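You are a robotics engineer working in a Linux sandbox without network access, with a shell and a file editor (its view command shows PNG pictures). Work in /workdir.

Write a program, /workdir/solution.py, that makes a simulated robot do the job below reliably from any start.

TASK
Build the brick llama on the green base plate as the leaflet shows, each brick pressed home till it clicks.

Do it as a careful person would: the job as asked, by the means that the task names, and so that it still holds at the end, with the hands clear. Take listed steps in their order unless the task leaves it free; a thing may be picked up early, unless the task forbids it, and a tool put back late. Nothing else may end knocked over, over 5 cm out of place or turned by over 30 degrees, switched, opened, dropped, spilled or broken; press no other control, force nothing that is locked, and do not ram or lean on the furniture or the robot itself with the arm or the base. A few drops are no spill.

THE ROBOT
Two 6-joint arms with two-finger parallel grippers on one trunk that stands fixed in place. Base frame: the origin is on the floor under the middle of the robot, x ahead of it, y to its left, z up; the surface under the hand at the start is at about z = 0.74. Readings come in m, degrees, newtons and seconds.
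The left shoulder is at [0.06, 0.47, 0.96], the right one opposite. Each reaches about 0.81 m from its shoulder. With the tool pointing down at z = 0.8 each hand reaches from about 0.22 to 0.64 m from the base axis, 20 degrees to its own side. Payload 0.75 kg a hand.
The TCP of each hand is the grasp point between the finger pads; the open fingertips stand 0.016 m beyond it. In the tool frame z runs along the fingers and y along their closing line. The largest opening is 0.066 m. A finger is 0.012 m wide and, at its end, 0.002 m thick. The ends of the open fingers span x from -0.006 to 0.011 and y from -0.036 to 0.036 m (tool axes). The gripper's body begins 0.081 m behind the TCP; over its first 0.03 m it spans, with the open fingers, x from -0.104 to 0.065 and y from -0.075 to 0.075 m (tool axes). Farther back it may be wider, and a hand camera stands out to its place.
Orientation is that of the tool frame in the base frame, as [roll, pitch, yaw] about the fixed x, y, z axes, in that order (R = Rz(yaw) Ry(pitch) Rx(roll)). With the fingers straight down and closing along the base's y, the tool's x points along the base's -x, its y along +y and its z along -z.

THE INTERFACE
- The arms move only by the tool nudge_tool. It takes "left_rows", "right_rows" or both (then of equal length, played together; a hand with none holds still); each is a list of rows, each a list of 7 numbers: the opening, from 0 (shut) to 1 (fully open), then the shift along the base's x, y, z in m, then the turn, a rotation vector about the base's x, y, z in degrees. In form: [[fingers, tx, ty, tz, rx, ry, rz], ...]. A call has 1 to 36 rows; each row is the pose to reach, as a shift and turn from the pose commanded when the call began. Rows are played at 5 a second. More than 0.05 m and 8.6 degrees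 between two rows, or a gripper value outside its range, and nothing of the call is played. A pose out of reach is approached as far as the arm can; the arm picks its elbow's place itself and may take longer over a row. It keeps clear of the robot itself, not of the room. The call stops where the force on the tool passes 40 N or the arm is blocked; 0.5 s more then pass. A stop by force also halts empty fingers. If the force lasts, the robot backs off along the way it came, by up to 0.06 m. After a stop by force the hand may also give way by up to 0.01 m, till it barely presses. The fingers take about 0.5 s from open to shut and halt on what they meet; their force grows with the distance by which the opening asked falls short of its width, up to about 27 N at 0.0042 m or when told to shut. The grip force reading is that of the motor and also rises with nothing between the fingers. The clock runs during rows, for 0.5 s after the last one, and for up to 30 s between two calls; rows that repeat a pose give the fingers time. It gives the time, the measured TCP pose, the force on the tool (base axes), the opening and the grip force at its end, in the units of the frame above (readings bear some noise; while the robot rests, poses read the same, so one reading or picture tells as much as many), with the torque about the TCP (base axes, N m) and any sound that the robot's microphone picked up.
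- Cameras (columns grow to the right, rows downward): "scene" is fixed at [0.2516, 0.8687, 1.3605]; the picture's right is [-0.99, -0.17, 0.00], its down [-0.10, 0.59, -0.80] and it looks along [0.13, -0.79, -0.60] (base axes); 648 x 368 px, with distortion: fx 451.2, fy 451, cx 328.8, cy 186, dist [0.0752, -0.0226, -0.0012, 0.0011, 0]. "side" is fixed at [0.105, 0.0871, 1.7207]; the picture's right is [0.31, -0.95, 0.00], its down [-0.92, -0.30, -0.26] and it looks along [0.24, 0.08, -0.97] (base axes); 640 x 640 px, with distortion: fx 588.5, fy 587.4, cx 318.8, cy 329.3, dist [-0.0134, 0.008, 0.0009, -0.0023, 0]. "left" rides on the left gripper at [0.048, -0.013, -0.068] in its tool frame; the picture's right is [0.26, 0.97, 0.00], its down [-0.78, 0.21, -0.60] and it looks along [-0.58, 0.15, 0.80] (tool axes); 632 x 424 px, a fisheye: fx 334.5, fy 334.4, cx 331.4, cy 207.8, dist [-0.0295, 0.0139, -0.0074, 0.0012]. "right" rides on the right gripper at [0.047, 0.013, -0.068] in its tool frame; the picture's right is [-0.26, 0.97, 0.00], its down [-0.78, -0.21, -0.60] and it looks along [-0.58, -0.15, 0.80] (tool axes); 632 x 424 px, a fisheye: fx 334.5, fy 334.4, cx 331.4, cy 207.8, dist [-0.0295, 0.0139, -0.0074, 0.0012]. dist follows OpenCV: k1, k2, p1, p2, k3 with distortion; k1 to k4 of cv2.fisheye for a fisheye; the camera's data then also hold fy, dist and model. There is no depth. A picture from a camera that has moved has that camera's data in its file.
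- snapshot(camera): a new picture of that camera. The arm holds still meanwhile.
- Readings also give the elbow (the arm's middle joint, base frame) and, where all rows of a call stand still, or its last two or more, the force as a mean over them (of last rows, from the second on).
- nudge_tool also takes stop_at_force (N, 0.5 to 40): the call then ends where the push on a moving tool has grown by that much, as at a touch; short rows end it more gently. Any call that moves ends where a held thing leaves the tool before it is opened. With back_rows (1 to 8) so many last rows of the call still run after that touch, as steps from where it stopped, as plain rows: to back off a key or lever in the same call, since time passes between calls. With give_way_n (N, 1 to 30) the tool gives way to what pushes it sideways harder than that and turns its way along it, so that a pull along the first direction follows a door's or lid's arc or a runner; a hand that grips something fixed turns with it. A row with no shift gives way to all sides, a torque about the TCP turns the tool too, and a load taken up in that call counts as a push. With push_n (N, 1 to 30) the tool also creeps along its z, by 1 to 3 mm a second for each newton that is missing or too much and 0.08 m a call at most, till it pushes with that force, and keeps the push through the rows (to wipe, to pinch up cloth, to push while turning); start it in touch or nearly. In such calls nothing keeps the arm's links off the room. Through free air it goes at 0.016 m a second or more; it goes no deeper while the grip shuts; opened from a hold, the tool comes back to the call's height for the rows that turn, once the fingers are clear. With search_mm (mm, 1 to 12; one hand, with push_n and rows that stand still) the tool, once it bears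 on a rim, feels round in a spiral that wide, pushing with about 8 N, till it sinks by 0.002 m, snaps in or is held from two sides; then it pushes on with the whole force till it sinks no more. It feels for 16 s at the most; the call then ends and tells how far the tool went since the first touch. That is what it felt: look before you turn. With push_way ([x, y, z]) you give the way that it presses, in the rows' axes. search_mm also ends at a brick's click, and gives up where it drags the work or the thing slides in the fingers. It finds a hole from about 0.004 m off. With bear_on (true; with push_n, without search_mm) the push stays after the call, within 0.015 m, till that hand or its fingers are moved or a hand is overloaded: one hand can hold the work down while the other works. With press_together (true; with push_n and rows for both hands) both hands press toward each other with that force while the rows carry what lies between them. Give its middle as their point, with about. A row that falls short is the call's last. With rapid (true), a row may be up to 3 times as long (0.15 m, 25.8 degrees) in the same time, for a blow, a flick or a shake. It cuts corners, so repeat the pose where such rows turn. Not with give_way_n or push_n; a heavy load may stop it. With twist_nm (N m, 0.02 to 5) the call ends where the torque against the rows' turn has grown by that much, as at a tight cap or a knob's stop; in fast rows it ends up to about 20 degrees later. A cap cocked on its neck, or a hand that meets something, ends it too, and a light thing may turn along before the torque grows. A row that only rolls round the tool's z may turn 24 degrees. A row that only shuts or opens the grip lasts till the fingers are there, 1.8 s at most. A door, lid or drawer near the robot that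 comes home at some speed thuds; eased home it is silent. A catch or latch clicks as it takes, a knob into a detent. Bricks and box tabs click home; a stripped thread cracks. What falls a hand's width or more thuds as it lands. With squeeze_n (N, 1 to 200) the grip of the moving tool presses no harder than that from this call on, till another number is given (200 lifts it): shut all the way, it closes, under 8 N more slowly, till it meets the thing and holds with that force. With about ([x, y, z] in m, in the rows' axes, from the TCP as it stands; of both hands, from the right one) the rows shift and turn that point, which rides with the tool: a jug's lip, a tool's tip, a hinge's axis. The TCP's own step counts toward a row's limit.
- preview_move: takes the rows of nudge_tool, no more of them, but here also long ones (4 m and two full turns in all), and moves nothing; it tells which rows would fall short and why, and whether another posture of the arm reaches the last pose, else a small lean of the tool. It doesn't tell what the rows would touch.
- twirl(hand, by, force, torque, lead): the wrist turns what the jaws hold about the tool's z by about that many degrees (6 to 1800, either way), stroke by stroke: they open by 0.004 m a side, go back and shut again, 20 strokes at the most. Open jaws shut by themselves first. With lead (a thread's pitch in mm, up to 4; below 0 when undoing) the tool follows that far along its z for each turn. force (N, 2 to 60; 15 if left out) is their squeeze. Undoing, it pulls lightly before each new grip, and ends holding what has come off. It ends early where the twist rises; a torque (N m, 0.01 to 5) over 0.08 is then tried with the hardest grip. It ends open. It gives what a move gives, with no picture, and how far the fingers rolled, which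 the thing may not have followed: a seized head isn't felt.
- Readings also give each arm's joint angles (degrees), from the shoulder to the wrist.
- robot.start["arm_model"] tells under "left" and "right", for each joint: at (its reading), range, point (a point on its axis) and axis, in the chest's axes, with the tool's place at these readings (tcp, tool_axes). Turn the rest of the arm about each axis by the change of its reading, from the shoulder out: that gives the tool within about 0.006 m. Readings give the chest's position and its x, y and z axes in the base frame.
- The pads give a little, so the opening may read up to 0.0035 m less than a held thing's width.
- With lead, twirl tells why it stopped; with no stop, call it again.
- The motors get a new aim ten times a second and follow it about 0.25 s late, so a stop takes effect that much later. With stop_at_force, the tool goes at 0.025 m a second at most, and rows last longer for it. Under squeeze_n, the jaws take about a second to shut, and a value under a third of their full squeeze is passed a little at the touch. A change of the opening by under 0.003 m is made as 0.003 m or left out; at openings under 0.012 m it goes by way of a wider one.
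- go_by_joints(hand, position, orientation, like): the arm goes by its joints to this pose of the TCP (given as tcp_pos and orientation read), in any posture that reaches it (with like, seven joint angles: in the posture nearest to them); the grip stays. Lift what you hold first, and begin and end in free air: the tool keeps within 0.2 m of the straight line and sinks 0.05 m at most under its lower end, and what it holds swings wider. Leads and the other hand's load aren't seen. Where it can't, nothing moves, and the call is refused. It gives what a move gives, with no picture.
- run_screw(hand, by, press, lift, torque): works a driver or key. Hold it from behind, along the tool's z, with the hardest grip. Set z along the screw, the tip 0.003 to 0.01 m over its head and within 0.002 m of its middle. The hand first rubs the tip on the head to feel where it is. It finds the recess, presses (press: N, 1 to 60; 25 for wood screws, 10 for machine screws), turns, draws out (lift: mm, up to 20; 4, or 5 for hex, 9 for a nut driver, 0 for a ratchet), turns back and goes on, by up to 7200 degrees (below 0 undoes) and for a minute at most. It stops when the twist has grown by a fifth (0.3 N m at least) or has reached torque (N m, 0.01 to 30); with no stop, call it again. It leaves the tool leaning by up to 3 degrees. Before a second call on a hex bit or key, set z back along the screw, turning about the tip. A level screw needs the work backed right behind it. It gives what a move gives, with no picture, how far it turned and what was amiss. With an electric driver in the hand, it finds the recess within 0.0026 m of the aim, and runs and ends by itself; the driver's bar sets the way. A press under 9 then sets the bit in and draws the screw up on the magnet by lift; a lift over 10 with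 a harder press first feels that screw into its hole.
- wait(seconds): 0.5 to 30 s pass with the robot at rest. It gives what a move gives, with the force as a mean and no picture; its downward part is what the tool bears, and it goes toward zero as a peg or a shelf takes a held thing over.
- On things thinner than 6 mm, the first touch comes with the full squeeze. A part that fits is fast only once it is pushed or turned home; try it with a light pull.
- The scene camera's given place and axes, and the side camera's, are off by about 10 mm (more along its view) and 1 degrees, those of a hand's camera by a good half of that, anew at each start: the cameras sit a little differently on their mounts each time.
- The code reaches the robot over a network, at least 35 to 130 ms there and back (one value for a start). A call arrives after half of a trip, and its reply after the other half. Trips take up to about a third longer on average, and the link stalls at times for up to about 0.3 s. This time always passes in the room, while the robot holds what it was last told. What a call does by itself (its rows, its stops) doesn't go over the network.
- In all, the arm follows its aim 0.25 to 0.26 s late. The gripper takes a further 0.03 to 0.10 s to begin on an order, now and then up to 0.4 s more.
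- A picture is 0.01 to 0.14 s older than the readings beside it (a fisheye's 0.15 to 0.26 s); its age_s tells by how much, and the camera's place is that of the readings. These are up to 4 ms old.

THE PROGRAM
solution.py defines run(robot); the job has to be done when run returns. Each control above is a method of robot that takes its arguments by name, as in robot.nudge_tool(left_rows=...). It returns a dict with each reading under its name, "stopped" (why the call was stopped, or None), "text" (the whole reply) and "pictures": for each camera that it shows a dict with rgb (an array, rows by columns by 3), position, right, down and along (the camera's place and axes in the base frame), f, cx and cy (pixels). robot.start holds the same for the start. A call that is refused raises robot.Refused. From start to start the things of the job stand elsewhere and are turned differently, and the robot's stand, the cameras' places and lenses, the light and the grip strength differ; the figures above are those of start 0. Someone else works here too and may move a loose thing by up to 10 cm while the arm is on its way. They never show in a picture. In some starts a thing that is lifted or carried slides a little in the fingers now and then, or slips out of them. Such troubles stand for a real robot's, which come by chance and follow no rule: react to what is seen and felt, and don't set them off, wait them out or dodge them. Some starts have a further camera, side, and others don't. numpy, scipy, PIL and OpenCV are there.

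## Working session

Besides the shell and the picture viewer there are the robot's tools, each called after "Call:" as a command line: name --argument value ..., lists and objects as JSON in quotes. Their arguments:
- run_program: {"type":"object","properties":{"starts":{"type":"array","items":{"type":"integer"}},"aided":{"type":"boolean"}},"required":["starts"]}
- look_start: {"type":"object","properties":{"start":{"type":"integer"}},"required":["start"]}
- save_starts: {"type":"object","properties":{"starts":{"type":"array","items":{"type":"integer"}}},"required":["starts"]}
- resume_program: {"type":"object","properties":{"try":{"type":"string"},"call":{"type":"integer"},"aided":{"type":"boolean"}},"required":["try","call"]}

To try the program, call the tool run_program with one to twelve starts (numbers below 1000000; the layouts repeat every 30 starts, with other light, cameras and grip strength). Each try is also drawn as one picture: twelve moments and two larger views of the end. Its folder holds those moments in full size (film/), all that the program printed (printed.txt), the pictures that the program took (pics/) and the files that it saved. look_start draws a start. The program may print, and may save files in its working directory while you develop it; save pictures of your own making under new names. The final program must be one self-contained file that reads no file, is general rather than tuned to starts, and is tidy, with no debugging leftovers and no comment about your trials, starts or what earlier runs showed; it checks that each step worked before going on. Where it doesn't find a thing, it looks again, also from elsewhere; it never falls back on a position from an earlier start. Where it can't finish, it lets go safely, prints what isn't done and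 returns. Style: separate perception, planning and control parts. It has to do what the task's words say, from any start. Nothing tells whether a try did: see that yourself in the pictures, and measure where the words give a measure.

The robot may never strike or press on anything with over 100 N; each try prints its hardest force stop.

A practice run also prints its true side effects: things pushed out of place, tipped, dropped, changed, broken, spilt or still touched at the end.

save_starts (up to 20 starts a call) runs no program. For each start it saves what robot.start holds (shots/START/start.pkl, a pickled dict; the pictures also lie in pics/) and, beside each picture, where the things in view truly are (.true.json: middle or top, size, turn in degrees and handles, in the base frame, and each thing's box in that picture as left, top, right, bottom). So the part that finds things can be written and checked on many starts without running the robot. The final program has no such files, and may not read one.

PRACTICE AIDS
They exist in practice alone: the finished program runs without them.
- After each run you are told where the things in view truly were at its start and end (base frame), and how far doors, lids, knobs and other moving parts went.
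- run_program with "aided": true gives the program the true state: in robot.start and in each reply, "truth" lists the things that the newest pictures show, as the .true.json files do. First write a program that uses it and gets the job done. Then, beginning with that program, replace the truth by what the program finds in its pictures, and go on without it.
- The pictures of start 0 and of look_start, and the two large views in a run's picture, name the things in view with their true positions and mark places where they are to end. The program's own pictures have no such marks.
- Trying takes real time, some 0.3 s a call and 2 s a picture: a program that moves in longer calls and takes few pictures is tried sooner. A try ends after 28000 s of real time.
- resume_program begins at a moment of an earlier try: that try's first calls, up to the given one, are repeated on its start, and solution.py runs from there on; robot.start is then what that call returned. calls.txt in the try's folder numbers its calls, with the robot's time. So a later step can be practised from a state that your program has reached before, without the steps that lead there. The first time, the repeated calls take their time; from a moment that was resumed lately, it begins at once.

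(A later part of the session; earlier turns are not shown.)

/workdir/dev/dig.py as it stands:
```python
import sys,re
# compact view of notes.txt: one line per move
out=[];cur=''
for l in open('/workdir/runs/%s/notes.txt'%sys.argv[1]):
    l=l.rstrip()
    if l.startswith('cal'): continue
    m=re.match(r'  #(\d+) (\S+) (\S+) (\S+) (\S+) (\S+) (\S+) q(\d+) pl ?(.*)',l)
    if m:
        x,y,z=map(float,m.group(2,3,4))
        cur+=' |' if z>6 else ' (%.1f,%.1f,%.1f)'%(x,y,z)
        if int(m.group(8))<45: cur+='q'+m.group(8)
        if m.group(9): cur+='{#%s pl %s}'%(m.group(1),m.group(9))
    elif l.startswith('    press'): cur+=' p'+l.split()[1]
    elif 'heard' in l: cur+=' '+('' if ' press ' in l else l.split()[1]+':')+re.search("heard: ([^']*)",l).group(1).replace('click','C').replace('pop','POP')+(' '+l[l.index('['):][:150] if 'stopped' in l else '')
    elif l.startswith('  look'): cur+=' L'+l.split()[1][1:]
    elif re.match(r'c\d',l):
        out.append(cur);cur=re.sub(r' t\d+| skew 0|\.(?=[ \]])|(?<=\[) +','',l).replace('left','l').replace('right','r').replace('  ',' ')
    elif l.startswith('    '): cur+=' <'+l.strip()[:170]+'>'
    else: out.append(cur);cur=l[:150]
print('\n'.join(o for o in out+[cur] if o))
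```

```bash
cd /workdir && python3 dev/dig.py 032_start13 | head -80; cat dev/plain.py; cat dev/dev.py
```

```text
c42 r130 l brown 1x2 stage lean 24 [276 308] -> [293 223] head -31
sweep c52 missing ['brown 1x2'] True L3
c54 r173 l brown 2x2 step 0 lean 8 [306 -67] -> [344 79] head -27
Mishap: the brown 2x2 cannot be brought to its seat as it is held.
c66 r211 l brown 2x2 step 0 lean 0 [305 -15] -> [343 80] head -27 | (0.0,0.2,3.5) C p18 (0.1,0.1,0.4)
The run was aborted 1
import sys; sys.path.insert(0,'/workdir/dev')
from dev import *
def run(robot):
    drive(DBuilder(robot))
from t6 import *
import os,lib,traceback
LOG=[];T0=time.time()
OUT=[]
def note(*a): OUT.append(' '.join(map(str,a)));print(OUT[-1],file=open('notes.txt','a'))
lib.print=note
def f1(d): return ' '.join('%.1f'%v for v in np.r_[d[:3]*1e3,d[3:]/DEG])
class DArm(Arm):
    tag='';n=0
    def play(s,aims):
        a0=s.angles.copy()
        try: super().play(aims)
        finally:
            DArm.clock=s.reply['clock']
            LOG.append(dict(kind='move',side=s.side,a0=a0,aims=np.array(aims),a=s.angles.copy(),F=s.reply[s.side+'_ft_force'],gap=s.gap,text=s.reply['text'],tool=s.tool))
    def call(s,control,**kw):
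        rep=super().call(control,**kw);DArm.clock=rep.get('clock',getattr(DArm,'clock',0));ex=[e for e in extra(rep) if 'picture' not in e]
        if 'camera' in kw: DArm.truth=rep.get('truth');ex=[e for e in ex if 'heard' in e]
        if ex: note('    t%.0f'%DArm.clock,[f.name for f in traceback.extract_stack() if f.filename.endswith('lib.py') and f.name not in('play','send','follow','call')][-1],[e[:200] for e in ex])
        return rep
    def land(s,goal,origin,touching=False):
        super().land(goal,origin,touching);DArm.le=(s.tool-goal)[:3,3]*1e3;LOG[-1]['land']=(touching,DArm.le)
    def press(s,force,point,**kw):
        super().press(force,point,**kw)
        if norm(force)>2: note('    press %.0f'%norm(force),s.force,'gap',s.gap)
    def look(s):
        p=super().look();DArm.n+=1;DArm.last=p;q=copy.copy(p);q.image=cv2.imencode('.png',np.uint8(p.image+0.5))[1]
        LOG.append(dict(kind='pic',n=DArm.n,pic=q,tool=s.tool,state=copy.deepcopy((DArm.b.scene.plate,len(DArm.b.scene.built),DArm.b.load and (DArm.b.load.kind,DArm.b.load.place),[(t.kind,t.place) for t in DArm.b.scene.loose])),truth=DArm.truth));return p
QS={}
_fh=lib.fit_held
def fh(*a):
    f=_fh(*a);QS['held']=f.quality();d=difference(a[3],f.place)
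    if f.quality()<0.4 or norm(d[:3])>2*MM or norm(d[3:])>3*DEG: note('    held #%d q%.2f moved'%(DArm.n,f.quality()),f1(d))
    return f
lib.fit_held=fh
class Abort(Exception): pass
LIMIT=dict(real=1700,mishaps=6,moves=60,sweeps=4)
class Counting:
    def __init__(s,r): s.r=r;s.calls=0;s.start=r.start;s.Refused=r.Refused
    def __getattr__(s,k):
        f=getattr(s.r,k)
        def g(**kw):
            if time.time()-T0>LIMIT['real'] or sum(l.startswith('Mishap') for l in OUT)>=LIMIT['mishaps']: raise Abort()
            s.calls+=1;return f(**kw)
        return g
lib.Arm=DArm
class DBuilder(Builder):
    def __init__(s,robot):
        s.robot=Counting(robot);super().__init__(s.robot);DArm.b=s
    def misalignment(s,step):
        p=s.scene.plate;e=super().misalignment(step);d=difference(p,s.scene.plate);note('  #%d'%DArm.n,f1(difference(s.scene.plate@step.place,s.arm.tool@s.load.place)),'q%.0f'%(QS['held']*100),'pl',f1(d) if norm(d[:3])>1.2*MM or norm(d[3:])>0.6*DEG else '');return e
    def release(s,room):
        super().release(room)
        if s.watch and len(s.scene.built)>6: tower(s)
    watch=False
    def sweep(s,done):
        s.dump('state_%03d.pkl'%s.robot.calls);note('sweep c%d'%s.robot.calls,'missing',list(map(str,s.scene.missing())),s.scene.plate_seen);LIMIT['sweeps']-=1
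        if LIMIT['sweeps']<0: raise Abort()
        super().sweep(done)
    def look_at(s,spot,heading):
        p=super().look_at(spot,heading);note('  look #%d'%DArm.n if p else '  no view',(spot[:2]*1e3).round(),'missing',list(map(str,s.scene.missing())),s.scene.plate_seen);return p
    def dump(s,name):
        rs=[a.robot for a in s.arms.values()];r=s.robot;s.robot=None
        for a in s.arms.values(): a.robot=None;a.reply={k:v for k,v in a.reply.items() if k!='pictures'}
        s.ncalls=r.calls;pickle.dump(s,open(name,'wb'));s.robot=r
        for a in s.arms.values(): a.robot=r
    @staticmethod
    def resume(robot,name):
        s=pickle.load(open(name,'rb'));s.robot=Counting(robot);s.robot.calls=s.ncalls;DArm.b=s
        s.scene.built=LLAMA[:len(s.scene.built)]
        for a in s.arms.values(): a.robot=s.robot;a.sounds=[]
        return s
    def carry_out(s,m):
        s.dump('state_%03d.pkl'%s.robot.calls)
        LIMIT['moves']-=1
        if LIMIT['moves']<0: raise Abort()
        note('c%d t%.0f r%.0f'%(s.robot.calls,getattr(DArm,'clock',0),time.time()-T0),m.side,m.brick.kind if m.brick else 'PLATE','step %d'%LLAMA.index(m.step) if m.step else 'stage','lean %.0f skew %.0f'%(m.grasp.lean/DEG,m.grasp.skew/DEG),(m.place[:2,3]*1e3).round(),'->',(m.goal[:2,3]*1e3).round(),'head %.0f'%wrapd(yaw_of(m.goal@m.grasp.tool)/DEG+180))
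        super().carry_out(m)
    def survey(s):
        shots=super().survey()
        for a in s.arms.values(): note('cal',a.eye.errors[:6]/DEG,fmt(a.eye.errors[6:]))
        note('misfit %.2f'%s.misfit,'leaflet %.3f'%s.scene.leaflet_x,'missing',list(map(str,s.scene.missing())),'n',len(s.scene.loose),'plate',None if s.scene.plate is None else (s.scene.plate[:3,3]*1e3,yaw_of(s.scene.plate)/DEG))
        pickle.dump(shots,open('shots.pkl','wb'));return shots
def wrapd(a): return (a+180)%360-180
def save():
    pickle.dump(LOG,open('log.pkl','wb'))
    print('moves',sum(l[0]=='c' and l[1]!='a' for l in OUT),'pics',DArm.n,'pops',sum('pop' in l for l in OUT),'looks',sum('look #' in l for l in OUT),'real %.0f'%(time.time()-T0));print('\n'.join([l[:130] for l in OUT if l.startswith(('Mishap','DONE','The')) or 'thud' in l][-8:]))
def unpack(e):
    p=copy.copy(e['pic']);p.image=np.float32(cv2.imdecode(p.image,1));return p
def drive(b,survey=True):
    try: b.build();b.withdraw();note('DONE',len(b.scene.built))
    except Abort: note('The run was aborted',len(b.scene.built))
    except Exception: traceback.print_exc(limit=-3,file=sys.stdout)
    save();sys.stdout.flush()
def tower(b,cam='scene'):
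    tr=b.robot.snapshot(camera=cam).get('truth') or []
    note('   truth',' '.join('%s:%.0f,%.0f,%.0f/%s'%(str(tkind(t)).replace(' ',''),*(np.array(t['centre'])*1e3),t['tilt']) for t in sorted(tr,key=lambda t:t['centre'][2]) if tkind(t) and t['centre'][2]>0.8 and 'red' not in t['name'] and 'round' not in t['name']))
```

```bash
cd /workdir && cat src/a_geometry.py src/b_kit.py
```

```text
"""Builds the brick llama of the leaflet on the green base plate.

The file has five parts: geometry, the kit, perception, planning and control.
Poses are 4x4 matrices; lengths are in metres and angles in radians.
"""
import copy
import re
from collections import Counter
from contextlib import suppress
from dataclasses import dataclass, field, replace
from functools import lru_cache
from itertools import islice

import cv2
import numpy as np
from scipy.optimize import least_squares
from scipy.spatial import ConvexHull, KDTree
from scipy.spatial.transform import Rotation

# =============================================================================
# Geometry
# =============================================================================

MM = 0.001
DEG = np.pi / 180
UP = np.array([0.0, 0.0, 1.0])


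def rot(vector):
    return cv2.Rodrigues(np.asarray(vector, float))[0]


def rotvec(matrix):
    return Rotation.from_matrix(matrix[:3, :3]).as_rotvec()


def pose(position=(0, 0, 0), turn=(0, 0, 0)):
    """A pose from a position and a rotation vector or matrix."""
    result = np.eye(4)
    result[:3, :3] = turn if np.ndim(turn) == 2 else rot(turn)
    result[:3, 3] = position
    return result


def flat_pose(x, y, z, yaw):
    return pose((x, y, z), (0, 0, yaw))


def flat_poses(rows):
    """A stack of poses from rows of x, y, z and yaw."""
    result = np.tile(np.eye(4), (len(rows), 1, 1))
    result[:, :3, :3] = Rotation.from_rotvec(rows[:, 3:] * UP).as_matrix()
    result[:, :3, 3] = rows[:, :3]
    return result


def inv(a):
    return pose(-a[:3, :3].T @ a[:3, 3], a[:3, :3].T)


def apply(a, points):
    """Points moved by a pose, or by each of a stack of poses."""
    moved = np.asarray(points) @ np.swapaxes(a[..., :3, :3], -1, -2)
    return moved + (a[:3, 3] if a.ndim == 2 else a[:, None, :3, 3])


def shifted(a, shift):
    return pose(a[:3, 3] + shift, a[:3, :3])


def raised(a, height):
    return shifted(a, height * UP)


def difference(a, b):
    """Shift and turn, in the axes of a, that lead from a to b."""
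    step = inv(a) @ b
    return np.r_[step[:3, 3], rotvec(step)]


def between(a, b, share):
    turn = rot(share * rotvec(b[:3, :3] @ a[:3, :3].T))
    return pose(a[:3, 3] + share * (b[:3, 3] - a[:3, 3]), turn @ a[:3, :3])


def strides(a, b, shift, turn=7 * DEG):
    """How many steps of at most this shift and turn lead from one pose to another."""
    step = difference(a, b)
    return int(max(norm(step[:3]) / shift, norm(step[3:]) / turn)) + 1


def yaw_of(a):
    return np.arctan2(a[1, 0], a[0, 0])


def tilt_of(a):
    return np.arccos(np.clip(a[2, 2], -1, 1))


def wrap(angle):
    return (angle + np.pi) % (2 * np.pi) - np.pi


def norm(vectors):
    return np.linalg.norm(vectors, axis=-1)


def unit(vectors):
    return vectors / (norm(vectors)[..., None] + 1e-12)


def grid(*axes):
    return np.stack(np.meshgrid(*axes, indexing="ij"), -1).reshape(-1, len(axes))


def hull_planes(corners):
    """The faces of a convex solid as rows (normal, offset), negative inside."""
    return np.unique(ConvexHull(corners).equations.round(7), axis=0)


def outside(points, planes):
    """About how far points lie outside a convex solid; negative inside."""
    return (points @ planes[:, :3].T + planes[:, 3]).max(-1)


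def tool_axes(heading, lean):
    """The tool with its fingers down, leaning their tips toward the heading."""
    return rot((0, 0, heading)) @ rot((0, -lean, 0)) @ np.diag([-1.0, 1.0, -1.0])


class Kinematics:
    """An arm as waist, shoulder, elbow and a roll-pitch-roll wrist."""

    FLANGE = np.array([[0.0, 0.0, 1.0], [0.0, 1.0, 0.0], [-1.0, 0.0, 0.0]])

    def __init__(self, start, side):
        model = start["arm_model"][side]
        chest = pose(start["chest position"], np.array(start["chest axes"]).T)
        real = [i for i, (low, high) in enumerate(model["range"]) if high > low]
        points = apply(chest, model["point"])[real]
        tool = chest @ pose(model["tcp"], rotvec(np.array(model["tool_axes"]).T))
        self.shoulder = points[1]
        self.upper = norm(points[2] - points[1])
        self.fore = norm(points[4] - points[2])
        self.hand = norm(tool[:3, 3] - points[4])
        angles = self.angles(tool)
        axes = (np.array(model["axis"]) @ chest[:3, :3].T)[real]
        signs = np.sign((self.jacobian(angles)[3:].T * axes).sum(1))
        room = (np.array(model["range"]) - np.array(model["at"])[:, None])[real] * DEG
        self.limits = np.sort(angles[:, None] + signs[:, None] * room, axis=1)

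    def wrist(self, tool):
        return tool[..., :3, 3] - self.hand * tool[..., :3, 2]

    def elbow(self, angles):
        return self.shoulder + self.upper * (rot((0, 0, angles[0])) @ rot((0, angles[1], 0)))[:, 0]

    def slack(self, tool):
        """How much farther the arm could stretch before it is nearly straight or the shoulder is at its stop."""
        to = self.wrist(tool) - self.shoulder
        out, up = norm(to[..., :2]), to[..., 2]
        lowest = 2.2 * DEG - self.limits[1, 1]
        at_stop = self.fore - np.hypot(out - self.upper * np.cos(lowest), up - self.upper * np.sin(lowest))
        straight = self.upper + self.fore - 8 * MM - norm(to)
        return np.minimum(straight, np.where((up < out * np.tan(lowest)) & (out > self.upper), at_stop, np.inf))

    def angles(self, tool):
        to = self.wrist(tool) - self.shoulder
        a, b = self.upper, self.fore
        bend = np.arccos(np.clip((to @ to - a * a - b * b) / (2 * a * b), -1, 1))
        waist = np.arctan2(to[1], to[0])
        lift = -np.arctan2(to[2], np.hypot(to[0], to[1])) - np.arctan2(b * np.sin(bend), a + b * np.cos(bend))
        w = (rot((0, 0, waist)) @ rot((0, lift + bend, 0))).T @ tool[:3, :3] @ self.FLANGE.T
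        return np.array([waist, lift, bend, np.arctan2(w[1, 0], -w[2, 0]),
                         np.arccos(np.clip(w[0, 0], -1, 1)), np.arctan2(w[0, 1], w[0, 2])])

    def tool(self, angles):
        upper = rot((0, 0, angles[0])) @ rot((0, angles[1], 0))
        fore = upper @ rot((0, angles[2], 0))
        hand = fore @ rot((angles[3], 0, 0)) @ rot((0, angles[4], 0)) @ rot((angles[5], 0, 0))
        place = self.shoulder + self.upper * upper[:, 0] + self.fore * fore[:, 0] + self.hand * hand[:, 0]
        return pose(place, hand @ self.FLANGE)

    def jacobian(self, angles):
        here = self.tool(angles)
        columns = [self.tool(angles + 1e-5 * step) for step in np.eye(6)]
        return np.array([np.r_[(c - here)[:3, 3], rotvec(c[:3, :3] @ here[:3, :3].T)] for c in columns]).T / 1e-5

    def line(self, start, goal, stride=0.03):
        """Joint angles along a straight line between two tool poses."""
        count = strides(start, goal, stride)
        return np.array([self.angles(between(start, goal, (k + 1) / count)) for k in range(count)])

    def arc(self, start, goal, stride=0.035):
        """Joint angles in even steps from one set to another."""
        stations = [self.tool(angles) for angles in np.linspace(start, goal, 7)]
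        count = sum(strides(a, b, stride / 6, 1.2 * DEG) for a, b in zip(stations, stations[1:])) // 6
        return np.linspace(start, goal, max(count, int(abs(goal - start).max() / (10 * DEG)) + 1) + 1)[1:]

    def reaches(self, tool, slack):
        if self.slack(tool) < slack:
            return False
        angles = self.angles(tool)
        margin = np.minimum(angles - self.limits[:, 0], self.limits[:, 1] - angles)
        return margin[1] > 2 * DEG and margin[[0, 2, 3, 4, 5]].min() > 8 * DEG and angles[4] > 9 * DEG


# =============================================================================
# The kit: shapes of the bricks, the leaflet's llama and the robot's hand
# =============================================================================

PITCH = 16 * MM
BRICK_HEIGHT = 19.2 * MM
PLATE_HEIGHT = 6.4 * MM
STUD_HEIGHT = 4.0 * MM
STUD_RADIUS = 4.63 * MM
HOLE_RADIUS = 2.89 * MM
SLOPE_LIP = 7.3 * MM
TABLE_Z = 0.740
BOARD_Z = 0.746

EDGE, HOLE, RIM, FOOT = range(4)


@dataclass(eq=False)
class Outline:
    """Points on the edges of a thing, and the convex solids that may hide them."""

    points: np.ndarray
    tangents: np.ndarray
    outward: np.ndarray
    kinds: np.ndarray
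    owners: np.ndarray
    solids: list = field(default_factory=list)

    @classmethod
    def of(cls, points, tangents, outward, kind):
        spread = [np.broadcast_to(v, points.shape) for v in (tangents, outward)]
        return cls(points, *spread, np.full(len(points), kind), np.zeros(len(points), int))

    @classmethod
    def line(cls, a, b, kind=EDGE, outward=(0, 0, 0), spacing=2.5 * MM):
        count = max(1, int(norm(b - a) / spacing))
        share = (np.arange(count)[:, None] + 0.5) / count
        return cls.of(a + share * (b - a), unit(b - a), outward, kind)

    @classmethod
    def ring(cls, centre, radius, count, kind):
        angle = np.arange(count) * 2 * np.pi / count
        out = np.c_[np.cos(angle), np.sin(angle), 0 * angle]
        return cls.of(centre + radius * out, np.cross(UP, out), out, kind)

    @classmethod
    def joined(cls, pieces):
        columns = zip(*[(p.points, p.tangents, p.outward, p.kinds, p.owners + i) for i, p in enumerate(pieces)])
        return cls(*map(np.concatenate, columns), [s for p in pieces for s in p.solids])

    def moved(self, by):
        turn = by[:3, :3].T
        return Outline(apply(by, self.points), self.tangents @ turn, self.outward @ turn, self.kinds,
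                       self.owners, [s @ inv(by) for s in self.solids])

    def only(self, which):
        return Outline(self.points[which], self.tangents[which], self.outward[which], self.kinds[which],
                       self.owners[which], self.solids)


class Shape:
    """A brick with its origin under its middle and x along its length; a slope falls toward +x."""

    def __init__(self, length, width, form="box"):
        self.form = form
        self.height = PLATE_HEIGHT if form == "plate" else BRICK_HEIGHT
        self.half = np.array([length, width]) * PITCH / 2 - (0.45 if form == "round" else 0.27) * MM
        self.turns = 1 if form == "slope" else 4 if length == width else 2
        cells = grid(np.arange(length) - (length - 1) / 2, np.arange(width) - (width - 1) / 2) * PITCH
        cells = cells[cells[:, 0] < 0] if form == "slope" else cells
        self.studs = np.c_[cells, np.full(len(cells), self.height)]
        self.corners, pieces = self.cylinder() if form == "round" else self.prism()
        for stud in self.studs:
            top = stud + STUD_HEIGHT * UP
            pieces += [Outline.ring(top, HOLE_RADIUS, 10, HOLE), Outline.ring(top, STUD_RADIUS, 12, RIM),
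                       Outline.ring(stud, STUD_RADIUS, 12, FOOT)]
        self.planes = hull_planes(self.corners)
        self.solid = np.r_[self.corners, self.studs + STUD_HEIGHT * UP]
        self.outline = Outline.joined(pieces)
        self.outline.owners[:] = 0
        self.outline.solids = [self.planes]
        self.sketch = self.outline.only(slice(None, None, 2))
        self.middle = self.height / 2 * UP
        self.box = grid(*np.c_[-self.half, self.half], [0, self.height + STUD_HEIGHT])
        inner = grid(*[np.linspace(3 * MM - h, h - 3 * MM, int(h / (3 * MM))) for h in self.half],
                     np.linspace(3 * MM, self.height - 2 * MM, 3))
        self.filling = inner[outside(inner, self.planes) < -1.5 * MM]

    def cylinder(self):
        rings = [Outline.ring(z * UP, self.half[0], 36, EDGE) for z in (0, self.height)]
        return np.concatenate([ring.points[::2] for ring in rings]), rings

    def prism(self):
        (a, b), h = self.half, self.height
        front = [(a, SLOPE_LIP), (0, h)] if self.form == "slope" else [(a, h)]
        profile = [(-a, 0), (a, 0), *front, (-a, h)]
        corners = np.array([[x, y, z] for y in (-b, b) for x, z in profile])
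        n = len(profile)
        pairs = [pair for i in range(n) for pair in ((i, (i + 1) % n), (n + i, n + (i + 1) % n), (i, n + i))]
        return corners, [Outline.line(corners[i], corners[j]) for i, j in pairs]

    def alike(self):
        """The turns after which the brick looks the same."""
        return [flat_pose(0, 0, 0, 2 * np.pi * k / self.turns) for k in range(self.turns)]

    def turned_like(self, place, other):
        """Of the poses that look like place, the one that is turned most like the other."""
        return max((place @ turn for turn in self.alike()), key=lambda p: (p[:3, :3] * other[:3, :3]).sum())

    def resting(self, turn):
        """The pose of the brick, so turned, with its middle over the origin and its lowest point at z = 0."""
        lowest = (self.solid @ turn[2]).min()
        return pose(np.r_[-turn[:2] @ self.middle, -lowest], turn)

    def fallen(self):
        """The ways in which the brick can lie on a side or on its studs."""
        turns = [(90, 0, 0), (180, 0, 0)] + [(0, -90, 0)] * (self.turns < 4)
        turns += [(-90, 0, 0), (0, 135, 0)] * (self.form == "slope")
        return [self.resting(rot(np.array(turn) * DEG)) for turn in turns]


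SHAPES = {"2x2": Shape(2, 2), "2x3": Shape(3, 2), "2x6": Shape(6, 2), "1x2": Shape(2, 1),
          "slope": Shape(2, 2, "slope"), "round": Shape(2, 2, "round"), "plate": Shape(10, 4, "plate")}


@dataclass(frozen=True)
class Kind:
    colour: str
    form: str

    @property
    def shape(self):
        return SHAPES[self.form]

    def __str__(self):
        return f"{self.colour} {self.form}"


@dataclass(frozen=True)
class Step:
    """A brick of the llama: its middle in studs from the plate's tail end, its layer and its turn.

    It is held that many studs along its length from its middle, over what bears it, and goes onto so many studs.
    On the overhanging neck, the push is slanted by some degrees toward the tail so that it levers nothing off.
    """

    kind: Kind
    middle: float
    layer: int
    degrees: int = 0
    held_at: float = 0
    studs: int = 4
    slant: int = 0

    @property
    def place(self):
        return flat_pose((self.middle - 5) * PITCH, 0, PLATE_HEIGHT + self.layer * BRICK_HEIGHT, self.degrees * DEG)


PLATE = Kind("green", "plate")
LLAMA = [
    Step(Kind("brown", "2x2"), 6, 0), Step(Kind("brown", "2x2"), 2, 0),
    Step(Kind("white", "2x2"), 2, 1), Step(Kind("white", "2x2"), 6, 1),
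    Step(Kind("white", "2x6"), 4, 2, studs=8),
    Step(Kind("red", "2x2"), 4, 3), Step(Kind("white", "slope"), 2, 3, 180, held_at=-0.3),
    Step(Kind("white", "2x3"), 6.5, 3, held_at=-0.5), Step(Kind("yellow", "round"), 4, 4),
    Step(Kind("pink", "2x2"), 7, 4, slant=6), Step(Kind("white", "2x2"), 7, 5, slant=8),
    Step(Kind("beige", "2x3"), 7.5, 6, held_at=-0.5, slant=8), Step(Kind("brown", "1x2"), 6.5, 7, 90, studs=2),
    Step(Kind("white", "slope"), 8, 7, held_at=-0.3, slant=14),
]
KINDS = list(dict.fromkeys(step.kind for step in LLAMA))


def model_parts(steps):
    """The plate and the bricks of these steps, as shapes with their poses on the plate."""
    return [(PLATE.shape, np.eye(4))] + [(step.kind.shape, step.place) for step in steps]


def model_outline(steps):
    return Outline.joined([shape.outline.moved(place) for shape, place in model_parts(steps)])


# A finger in the tool frame, in mm, with y counted outward from its gripping face.
FINGER_EDGES = [((8.4, 0.4, 16), (-0.3, 0.3, 16), (0, -1, 0)),
                ((-0.3, 0.3, 16), (-13.6, 4.0, -20), (-1, -1, 0)),
                ((9.5, 2.5, 16), (16.5, 18.5, -20), (1, 1, 1))]
FINGER_SECTIONS = [(16, (-0.5, 9.5), (0, 2.5)), (-20, (-14, 17), (2.5, 18.5)), (-72, (-35, 34), (0, 43))]
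FULL_GAP = 66 * MM
FINGERTIP = np.array([4.0, 0.0, 16.0]) * MM
# The rest of the hand as boxes, in mm: finger rail, brackets, camera and wrist.
HAND_BOXES = [((-40, 40), (-76, 76), (-130, -76)), ((-104, 65), (-32, 32), (-140, -81)),
              ((32, 66), (-28, 28), (-81, -58)), ((-40, 40), (-40, 40), (-240, -140))]


def at_finger(points_mm, gap, sign):
    return (np.asarray(points_mm, float) * MM + [0, gap / 2, 0]) * [1, sign, 1]


def finger_outline(gap):
    lines = [Outline.line(*at_finger([a, b], gap, sign), HOLE, np.multiply(out, [1, sign, 1]), 2 * MM)
             for sign in (-1, 1) for a, b, out in FINGER_EDGES]
    return Outline.joined(lines)


def finger_solids(gap):
    sections = [grid(xs, ys, [z]) for z, xs, ys in FINGER_SECTIONS]
    return [hull_planes(at_finger(np.r_[a, b], gap, sign))
            for sign in (-1, 1) for a, b in zip(sections, sections[1:])]


def box_skin(ranges, spacing):
    """Points on the surface of a box that is given by its ranges along x, y and z."""
    points = grid(*[np.linspace(low, high, int((high - low) / spacing) + 2) for low, high in ranges])
    return points[(np.isclose(points, points.min(0)) | np.isclose(points, points.max(0))).any(1)]


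@lru_cache
def hand_points(gap):
    """Points on the hand in the tool frame, each with the room that it is to keep around it."""
    heights, xs, ys = (np.array(column)[::-1] for column in zip(*FINGER_SECTIONS))
    finger = np.concatenate([grid(*[np.linspace(*[np.interp(z, heights, span[:, end]) for end in (0, 1)], count)
                                    for span, count in ((xs, 3), (ys, 2))], [z])
                             for z in (16, 12, 8, 4, 0, -6, -12, -20, -32, -45, -58, -72)])
    fingers = np.concatenate([at_finger(finger, gap, sign) for sign in (-1, 1)])
    body = np.concatenate([box_skin(box, 24) for box in HAND_BOXES]) * MM
    points = np.r_[fingers, body]
    return points, np.interp(-points[:, 2], [0, 60 * MM], [0, 6 * MM])
```

```bash
cd /workdir && cat src/c_fit.py src/d_detect.py
```

```text
# =============================================================================
# Perception
# =============================================================================

def sample(image, pixels):
    """The image's values at fractional pixels; zero outside it."""
    flat = pixels.reshape(-1, 2).astype(np.float32)
    padded = np.r_[flat, np.zeros((1024 - len(flat) % 1024, 2), np.float32)].reshape(-1, 1024, 2)
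    values = cv2.remap(image, padded, None, cv2.INTER_LINEAR, borderMode=cv2.BORDER_CONSTANT)
    return values.reshape(-1, *image.shape[2:])[:len(flat)].reshape(pixels.shape[:-1] + image.shape[2:])


def hidden(points, eye, planes, margin=-0.3 * MM):
    """Which points a convex solid, grown by the margin, hides from the eye."""
    here = points @ planes[:, :3].T + planes[:, 3] - margin
    there = planes[:, :3] @ eye + planes[:, 3] - margin
    with np.errstate(divide="ignore", invalid="ignore"):
        crossing = here / (here - there)
    enters = np.where(here > 0, np.where(there < 0, crossing, 2), 0).max(1)
    leaves = np.where((here <= 0) & (there > 0), crossing, 1).min(1)
    return enters < leaves


def facing(outline, eye):
    """The part of an outline that its own thing does not hide from the eye."""
    clear = (outline.kinds != FOOT) | ((outline.outward * unit(eye - outline.points)).sum(1) > 0.25)
    for planes in outline.solids:
        clear[clear] = ~hidden(outline.points[clear], eye, planes)
    return outline.only(clear)


def camera_pose(data):
    return pose(data["position"], rotvec(np.array([data["right"], data["down"], data["along"]]).T))


# Colours as red, blue and brightness against the play board's, in the terms of hue_of.
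PALETTE = {"board": (0, 0, 0), "white": (0.23, -0.22, 0.06), "beige": (0.33, -0.47, 0), "pink": (0.70, 0.02, -0.04),
           "brown": (0.54, -0.41, -0.27), "red": (1.30, -0.21, -0.32), "yellow": (0.57, -1.35, -0.05),
           "green": (-0.66, -0.73, -0.10), "black": (0.23, -0.20, -0.45), "teal": (-0.40, -0.20, 0)}


def hue_of(rgb):
    red, green, blue = np.moveaxis(np.log(np.asarray(rgb, float) + 8), -1, 0)
    return np.stack([red - green, blue - green, 0.3 * green], -1)


def board_hue(data):
    """The hue of the blue play board, which tells the camera's colour cast."""
    hues = hue_of(np.asarray(data["rgb"])[::4, ::4]).reshape(-1, 3)
    hue = np.array([-0.28, 0.2, 1.42])
    for width in (0.2, 0.12):
        alike = hues[norm(hues - hue) < width]
        hue = np.median(alike, 0) if len(alike) > 200 else hue
    return hue


class Picture:
    """A picture of a hand's fisheye camera, taken from a pose, with the solids that are in the way."""

    def __init__(self, data, eye, blockers=(), cast=None):
        self.focal = np.array([data["f"], data["fy"]])
        self.centre = np.array([data["cx"], data["cy"]])
        self.distortion = np.r_[np.array(data["dist"])[::-1], 1]
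        self.image = cv2.GaussianBlur(np.asarray(data["rgb"], np.float32), (0, 0), 0.7)
        self.size = np.array(self.image.shape[1::-1])
        self.eye = eye
        self.blockers = list(blockers)
        self.cast = board_hue(data) if cast is None else cast

    def behind(self, solids):
        """The same picture with more in the way."""
        other = copy.copy(self)
        other.blockers = self.blockers + list(solids)
        return other

    def colours(self, rgb):
        distances = norm((hue_of(rgb) - self.cast)[..., None, :] - np.array(list(PALETTE.values())))
        return np.array(list(PALETTE))[distances.argmin(-1)]

    def project(self, points):
        local = (points - self.eye[:3, 3]) @ self.eye[:3, :3]
        radius = np.hypot(local[..., 0], local[..., 1]) + 1e-12
        angle = np.minimum(np.arctan2(radius, local[..., 2]), 1.4)
        scale = angle * np.polyval(self.distortion, angle * angle) / radius
        return local[..., :2] * scale[..., None] * self.focal + self.centre

    def rays(self, pixels):
        offset = (pixels - self.centre) / self.focal
        angle = bent = norm(offset) + 1e-12
        for _ in range(8):
            angle = bent / np.polyval(self.distortion, angle * angle)
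        local = np.concatenate([offset * (np.sin(angle) / bent)[..., None], np.cos(angle)[..., None]], -1)
        return local @ self.eye[:3, :3].T

    def on_plane(self, pixels, z):
        rays = self.rays(pixels)
        return self.eye[:3, 3] + rays * ((z - self.eye[2, 3]) / np.minimum(rays[..., 2], -1e-3))[..., None]

    def shows(self, points, margin=1 * MM):
        """Which points are in the frame and not behind a blocker."""
        pixels = self.project(points)
        clear = ((pixels > 4) & (pixels < self.size - 5)).all(-1)
        for planes in self.blockers:
            clear[clear] = ~hidden(points[clear], self.eye[:3, 3], planes, margin)
        return clear

    def visible(self, outline, place):
        """The part of an outline that can be seen when its thing is at that place."""
        seen = facing(outline, apply(inv(place), self.eye[:3, 3]))
        return seen.only(self.shows(apply(place, seen.points)))

    def across(self, outline, place):
        """The pixels of an outline and the directions across its edges there, pointing outward."""
        pixels = self.project(apply(place, outline.points))
        along = unit(self.project(apply(place, outline.points + 1e-4 * outline.tangents)) - pixels)
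        out = self.project(apply(place, outline.points + 1e-4 * outline.outward)) - pixels
        normals = along[..., ::-1] * [-1, 1]
        return pixels, normals * np.where((out * normals).sum(-1) < 0, -1, 1)[..., None]

    def find_edges(self, pixels, normals, kinds, reach):
        """How far along each normal the picture's nearest strong edge lies, and its clearness from 0 to 1."""
        steps = np.arange(-reach - 1, reach + 1.01, 0.5)
        line = pixels[:, None] + steps[None, :, None] * normals[:, None]
        aside = (normals[:, ::-1] * [-1, 1])[:, None]
        profile = sum(sample(self.image, line + k * aside) for k in (-1, 0, 1)) / 3
        profile /= profile.mean((1, 2), keepdims=True) + 20
        strength = edge_strength(profile[:, 2:] - profile[:, :-2], kinds[:, None])
        steps = steps[2:-2]
        before, here, after = strength[:, :-2], strength[:, 1:-1], strength[:, 2:]
        peaks = np.where((here >= before) & (here > after), np.maximum(here, 0), 0)
        best = np.arange(len(pixels)), np.argmax(peaks * np.exp(-(steps / reach) ** 2), 1)
        curve = np.minimum(before[best] - 2 * here[best] + after[best], -1e-6)
        offsets = steps[best[1]] + np.clip(0.25 * (before[best] - after[best]) / curve, -0.5, 0.5)
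        return offsets, clearness(peaks[best])


def edge_strength(change, kinds):
    """A hole is darker than what is around it and a stud's rim is brighter; other edges may be either."""
    brighter = change.mean(-1)
    return np.where(kinds == HOLE, brighter, np.where(kinds == RIM, -brighter, np.sqrt((change ** 2).mean(-1))))


def clearness(strength):
    strength = np.maximum(strength, 0)
    return strength ** 2 / (strength ** 2 + 0.04 ** 2)


EDGE_TRUST = np.array([1.0, 1.0, 0.6, 0.3])
CHANCE = 0.3


@dataclass
class Fit:
    """Where an outline fits, how sure that is, and how well each of its visible points agrees."""

    place: np.ndarray
    information: np.ndarray
    seen: Outline
    agreement: np.ndarray

    def quality(self, which=slice(None)):
        trust = EDGE_TRUST[self.seen.kinds[which]]
        return float(trust @ self.agreement[which] / (trust.sum() + 3))

    def evidence(self):
        return float(EDGE_TRUST[self.seen.kinds] @ (self.agreement - CHANCE))


def spread(shift, height, tilt, turn):
    """The information matrix of a guess that is off by about these mm and degrees."""
    return np.diag(np.r_[np.array([shift, shift, height]) * MM, np.array([tilt, tilt, turn]) * DEG] ** -2.0)


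def claims(pixels, normals, kinds, offsets):
    """The share that each point of an outline has in the edge that it found; a nearer point takes it away."""
    found = pixels + offsets[:, None] * normals
    pairs = KDTree(pixels).query_pairs(10, output_type="ndarray")
    own, other = np.r_[pairs, pairs[:, ::-1]].T
    step = found[own] - pixels[other]
    across = abs((step * normals[other]).sum(1))
    rival = (abs((normals[own] * normals[other]).sum(1)) > 0.9) & (norm(step) ** 2 - across ** 2 < 6 ** 2)
    rival &= (kinds[other] != FOOT) & (kinds[own] + kinds[other] != HOLE + RIM)
    taken = np.bincount(own, rival & (across < abs(offsets[own]) - 0.5), len(pixels)) > 0
    shared = np.bincount(own, rival * ~taken[other] * np.exp(-(norm(found[own] - found[other]) / 3) ** 2), len(pixels))
    return ~taken / (1 + shared)


def fit_outline(views, guess, prior, reaches=(6, 4, 3, 2, 2)):
    """Moves a guessed pose till the outline lies on the edges of the pictures; views are (picture, outline)."""
    place = guess
    for reach in reaches:
        found = []
        for picture, outline in views:
            seen = picture.visible(outline, place)
            pixels, normals = picture.across(seen, place)
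            offsets, clear = picture.find_edges(pixels, normals, seen.kinds, reach)
            trust = clear * EDGE_TRUST[seen.kinds] * claims(pixels, normals, seen.kinds, offsets)
            found.append((picture, seen, normals, (pixels * normals).sum(1) + offsets, clear, trust))
        for width in (0.5, 0.33, 0.25):
            information, pull, agreement = prior.copy(), prior @ difference(place, guess), []
            for picture, seen, normals, goal, clear, trust in found:
                points = apply(place, seen.points)
                at, *nudged = [(picture.project(points + 1e-5 * step) * normals).sum(1)
                               for step in (np.zeros(3), *place[:3, :3].T)]
                slope = (np.array(nudged) - at).T * 1e5
                tolerance = np.hypot(width * reach, 0.2 * MM * norm(slope))
                slope = np.c_[slope, np.cross(seen.points, slope)]
                error = goal - at
                weight = trust / (1 + (error / tolerance) ** 2) ** 2 / (reach / 2) ** 2
                information += slope.T @ (slope * weight[:, None])
                pull += slope.T @ (weight * error)
                agreement.append(clear * np.exp(-error ** 2))
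            step = np.linalg.solve(information, pull)
            place = place @ pose(step[:3], step[3:])
    seen = found[0][1] if len(found) == 1 else Outline.joined([entry[1] for entry in found])
    return Fit(place, information, seen, np.concatenate(agreement))


def fit_among(picture, outline, expected, guesses, prior):
    """The best fit that starts from the expected pose or from the most promising of a stack of guesses."""
    seen = picture.visible(outline, expected)
    seen = seen.only(slice(None, None, len(seen.points) // 250 + 1))
    _, normals = picture.across(seen, expected)
    pixels = picture.project(apply(guesses, seen.points))
    soft = cv2.GaussianBlur(picture.image, (0, 0), 1.3)
    outer, inner = (sample(soft, pixels + step * normals) for step in (2, -2))
    change = (outer - inner) / ((outer + inner).mean(-1, keepdims=True) + 40)
    scores = clearness(edge_strength(change, seen.kinds)) @ EDGE_TRUST[seen.kinds]
    starts = [expected, *guesses[np.argsort(-scores)[:2]]]
    return max((fit_outline([(picture, outline)], start, prior) for start in starts), key=Fit.evidence)


def fit_mount(shots, nominal):
    """The camera's pose on the hand, from pictures of the dark fingers; shots are (picture data, gap)."""
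    views = [(Picture(data, nominal), finger_outline(gap)) for data, gap in shots]
    steps = np.arange(-14, 14.1, 2) * MM
    shifts = grid(steps, steps, steps)
    places = np.tile(np.eye(4), (len(shifts), 1, 1))
    places[:, :3, 3] = shifts
    score = -(norm(shifts) / (60 * MM)) ** 2
    for picture, outline in views:
        pixels, normals = picture.across(outline.only(slice(None, None, 2)), places)
        light = np.log(picture.image.max(2) + 10)
        score += np.clip(sample(light, pixels + 6 * normals) - sample(light, pixels - 6 * normals), -0.5, 0.5).mean(1)
    fits = [fit_outline(views, places[i], spread(5, 5, 0.5, 0.5), (8, 5, 3, 2, 2)) for i in np.argsort(-score)[:6]]
    best = max(fits, key=Fit.quality)
    return inv(best.place) @ nominal, best.quality()


AREA = np.array([[0.20, -0.42], [0.72, 0.58]])


class Overhead:
    """A picture redrawn from straight above, one pixel to the mm, for matching outlines against its edges."""

    WAYS = 16

    def __init__(self, picture, low, high, floor):
        self.picture, self.low, self.floor = picture, low, floor
        self.z = floor + BRICK_HEIGHT
        xs, ys = (np.arange(a, b, 0.5 * MM) for a, b in zip(low, high))
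        points = grid(xs, ys, [self.z]).reshape(len(xs), len(ys), 3)
        self.image = cv2.pyrDown(sample(picture.image, picture.project(points)))
        rough = points[::8, ::8]
        clear = picture.shows(rough.reshape(-1, 3), 2 * MM).reshape(rough.shape[:2])
        self.clear = cv2.resize(clear.astype(np.float32), self.image.shape[1::-1]) > 0.99
        level = cv2.blur(self.image.mean(2), (7, 7))[..., None] + 20
        dx, dy = (cv2.Sobel(self.image, cv2.CV_32F, *order) / (6 * level) for order in ((0, 1), (1, 0)))
        xx, yy, xy = (dx * dx).mean(2), (dy * dy).mean(2), (dx * dy).mean(2)
        self.size = np.sqrt(xx + yy)
        self.way = 0.5 * np.arctan2(2 * xy, xx - yy)
        self.way += np.pi * (np.cos(self.way) * dx.mean(2) + np.sin(self.way) * dy.mean(2) < 0)
        self.weight = clearness(self.size) * (self.size / (cv2.dilate(self.size, np.ones((3, 3))) + 1e-6)) ** 2
        self.responses = self.edge_responses()

    def edge_responses(self):
        """For each direction, where an edge brightens toward it, and then where one runs across it at all."""
        signed = [cv2.dilate(self.weight * np.maximum(np.cos(self.way - angle), 0) ** 6, np.ones((3, 3)))
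                  for angle in (np.arange(self.WAYS) * 2 * np.pi / self.WAYS).astype(np.float32)]
        either = np.maximum(signed, np.roll(signed, self.WAYS // 2, 0))
        return np.concatenate([signed, either]).astype(np.float32) * self.clear - np.float32(CHANCE) * self.clear

    def spots(self):
        """Places with edges in more than one direction, the strongest first."""
        weight = self.weight * self.clear
        total, cos, sin = (cv2.GaussianBlur(weight * part, (0, 0), 9)
                           for part in (1, np.cos(2 * self.way), np.sin(2 * self.way)))
        busy = total - np.hypot(cos, sin)
        peaks = np.argwhere((busy == cv2.dilate(busy, np.ones((21, 21)))) & (busy > 0.03))
        return self.low + peaks[np.argsort(-busy[tuple(peaks.T)])] * MM

    def flatten(self, points):
        eye = self.picture.eye[:3, 3]
        rays = points - eye
        return (eye[:2] + rays[:, :2] * ((self.z - eye[2]) / rays[:, 2:]) - self.low) / MM

    def match(self, shape, place, radius):
        """The best level shift of a brick from a place, by up to the radius, and its score."""
        seen = facing(shape.sketch, apply(inv(place), self.picture.eye[:3, 3])).moved(place)
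        pixels = self.flatten(seen.points)
        along, out = (self.flatten(seen.points + 1e-4 * v) - pixels for v in (seen.tangents, seen.outward))
        normals = along[:, ::-1] * [-1, 1]
        flip = ((normals * out).sum(1) < 0) ^ (seen.kinds == RIM)
        ways = np.round((np.arctan2(normals[:, 1], normals[:, 0]) / np.pi + flip) * self.WAYS / 2).astype(int)
        maps = ways % self.WAYS + self.WAYS * np.isin(seen.kinds, (EDGE, FOOT))
        steps = np.arange(-int(radius / MM), int(radius / MM) + 1, 2)
        rows, columns = (np.clip(np.round(pixels[:, k, None]).astype(int) + steps, 0, self.clear.shape[k] - 1)
                         for k in (0, 1))
        values = self.responses[maps[:, None, None], rows[:, :, None], columns[:, None, :]]
        scores = np.tensordot(EDGE_TRUST[seen.kinds], values, 1)
        best = np.unravel_index(np.argmax(scores), scores.shape)
        return scores[best], shifted(place, np.r_[steps[list(best)] * MM, 0])

    def search(self, shape, spot, radius, rest=np.eye(4)):
        """The poses of a shape near a spot with their scores, the best first."""
        stride = min(10 * DEG, 2.5 * MM / norm(shape.half))
        span = 2 * np.pi / (shape.turns if abs(rest[2, 2]) > 0.99 else 1)
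        yaws = np.linspace(0, span, int(span / stride), endpoint=False)
        matches = [self.match(shape, flat_pose(*spot, self.floor, yaw) @ rest, radius) for yaw in yaws]
        return sorted(matches, key=lambda match: -match[0])

    def colours_near(self, spot):
        row, column = ((spot - self.low) / MM).astype(int)
        window = np.s_[max(row - 14, 0):row + 15, max(column - 14, 0):column + 15]
        names, counts = np.unique(self.picture.colours(self.image[window][self.clear[window]]), return_counts=True)
        return set(names[counts > 50])


@dataclass(eq=False)
class Thing:
    """A brick or the plate as a picture showed it; view is 1 where it was seen whole, near and from above."""

    kind: Kind
    place: np.ndarray
    quality: float = 1.0
    evidence: float = 0.0
    view: float = 1.0

    @property
    def middle(self):
        return apply(self.place, self.kind.shape.middle)

    @property
    def upright(self):
        return tilt_of(self.place) < 35 * DEG

    def gap_to(self, points):
        return outside(apply(inv(self.place), points), self.kind.shape.planes)

    def overlaps(self, other):
        if norm(self.middle - other.middle) > norm(self.kind.shape.half) + norm(other.kind.shape.half):
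            return False
        level = shifted(other.place, (self.middle - other.middle) * UP)
        return (self.gap_to(apply(level, other.kind.shape.filling)) < 0).mean() > 0.08


def judged(picture, kind, fit):
    """A fit as a thing, weighed by how well its edges and its colour agree with the picture."""
    shape = kind.shape
    filling = apply(fit.place, shape.filling)
    clear = picture.shows(filling)
    colours = picture.colours(sample(picture.image, picture.project(filling[clear])))
    purity = (colours == kind.colour).sum() / max(clear.sum(), 1)
    trust = EDGE_TRUST[fit.seen.kinds]
    evidence = fit.evidence() - trust.sum() * max(0.9 - purity, 0)
    sight = picture.eye[:3, 3] - fit.place[:3, 3]
    view = clear.mean() ** 2 * min(0.15 / norm(sight), 1) * min(unit(sight)[2] / 0.75, 1)
    return Thing(kind, fit.place, fit.quality() * min(purity / 0.9, 1), evidence, view)


def fitted(picture, kind, place):
    """A roughly placed thing, fitted to the picture."""
    first = np.clip(3 * MM * picture.focal[0] / norm(place[:3, 3] - picture.eye[:3, 3]), 4, 10)
    turn = np.kron(np.eye(2), place[:3, :3])
    fit = fit_outline([(picture, kind.shape.outline)], place, turn.T @ spread(3, 5, 5, 5) @ turn,
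                      (first, 0.65 * first, 3, 2, 2))
    return judged(picture, kind, fit)


def refined(picture, thing):
    """A brick that fits only in part may stand tilted, as on the board's edge: the best fit of that sort."""
    if thing.kind == PLATE or not thing.upright or not 0.2 < thing.quality < 0.66:
        return thing
    shape, options = thing.kind.shape, []
    top = shape.studs.mean(0)
    sight = apply(thing.place, top) - picture.eye[:3, 3]
    for tilt in [0 * UP] + [13 * DEG * rot((0, 0, angle))[0] for angle in np.arange(8) * np.pi / 4]:
        place = pose(apply(thing.place, top), (0, 0, yaw_of(thing.place))) @ pose(turn=tilt) @ pose(-top)
        drop = TABLE_Z - apply(place, shape.corners)[:, 2].min()
        options.append(fitted(picture, thing.kind, shifted(place, sight * drop / sight[2])))
    best = fitted(picture, thing.kind, max(options, key=lambda option: option.evidence).place)
    return best if best.evidence > thing.evidence + 5 else thing


def find_things(picture, kinds, centre, radius, fallen=(), floor=BOARD_Z):
    """The things of these kinds in a square of the table; the kinds under fallen may also lie on a side."""
    low, high = np.maximum(centre[:2] - radius, AREA[0]), np.minimum(centre[:2] + radius, AREA[1])
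    if min(high - low) < 0.04:
        return []
    overhead = Overhead(picture, low, high, floor)
    upright = [(kind, np.eye(4)) for kind in kinds]
    lying = [(kind, rest) for kind in fallen for rest in kind.shape.fallen()]
    found = []
    for attitudes in (upright, lying):
        for spot in overhead.spots()[:40]:
            if any(t.quality > 0.55 and t.gap_to(np.r_[spot, t.middle[2]]) < 8 * MM for t in found):
                continue
            colours = overhead.colours_near(spot)
            guesses = [(*overhead.search(kind.shape, spot, norm(kind.shape.half) + 4 * MM, rest)[0], kind)
                       for kind, rest in attitudes if kind.colour in colours]
            guesses.sort(key=lambda guess: -guess[0])
            fits = [fitted(picture, kind, place) for score, place, kind in guesses[:5]
                    if score > max(0.4 * guesses[0][0], 0)]
            fits.sort(key=lambda thing: -thing.evidence)
            found += [refined(picture, thing) for thing in fits[:2]]
    return apart([thing for thing in found if thing.evidence > 3], lambda thing: thing.evidence)


def apart(things, merit):
    """Of things that would fill the same room, the one with the most merit."""
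    kept = []
    for thing in sorted(things, key=merit, reverse=True):
        if not any(other.overlaps(thing) or thing.overlaps(other) for other in kept):
            kept.append(thing)
    return kept


def fit_held(picture, kind, tool, expected):
    """A brick between the pads, where it may have slid along them or turned about their closing line."""
    pads = tool @ pose(FINGERTIP - [0, 0, 5 * MM])
    slides = grid(np.arange(-8, 9, 2) * MM, np.arange(-6, 9, 2) * MM, np.arange(-20, 21, 4) * DEG)
    guesses = pads @ np.array([pose((x, 0, z), (0, turn, 0)) for x, z, turn in slides]) @ inv(pads) @ expected
    sizes = np.r_[3 * MM, 0.7 * MM, 3 * MM, 1 * DEG, 5 * DEG, (5 if kind.form == "round" else 1) * DEG]
    turn = np.kron(np.eye(2), tool[:3, :3].T @ expected[:3, :3])
    return fit_among(picture, kind.shape.outline, expected, guesses, turn.T @ np.diag(sizes ** -2.0) @ turn)


def fit_model(picture, built, expected):
    """The plate with the bricks on it, standing within a few mm of where it is expected."""
    steps = np.arange(-4.5, 5, 1.5) * MM
    guesses = expected @ flat_poses(grid(steps, steps, [0], np.array([-2, 0, 2]) * DEG))
    return fit_among(picture, model_outline(built), expected, guesses, spread(3, 1.5, 0.5, 2))


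def find_model(pictures, built, guesses):
    """The fit of the plate and its bricks that the pictures bear out best, up to some studs from a guess."""
    views = [(picture, model_outline(built)) for picture in pictures]

    def fit_at(place):
        return fit_outline(views, place, spread(2, 1.5, 0.5, 1.5), (4, 2, 2))

    best = max((fit_at(fit_model(pictures[0], built, guess).place) for guess in guesses), key=Fit.evidence)
    for _ in range(4):
        beside = [fit_at(best.place @ pose((x * PITCH, y * PITCH, 0))) for x, y in ((1, 0), (-1, 0), (0, 1), (0, -1))]
        better = max(beside, key=Fit.evidence)
        if better.evidence() < best.evidence() + 12:
            break
        best = better
    return best
```

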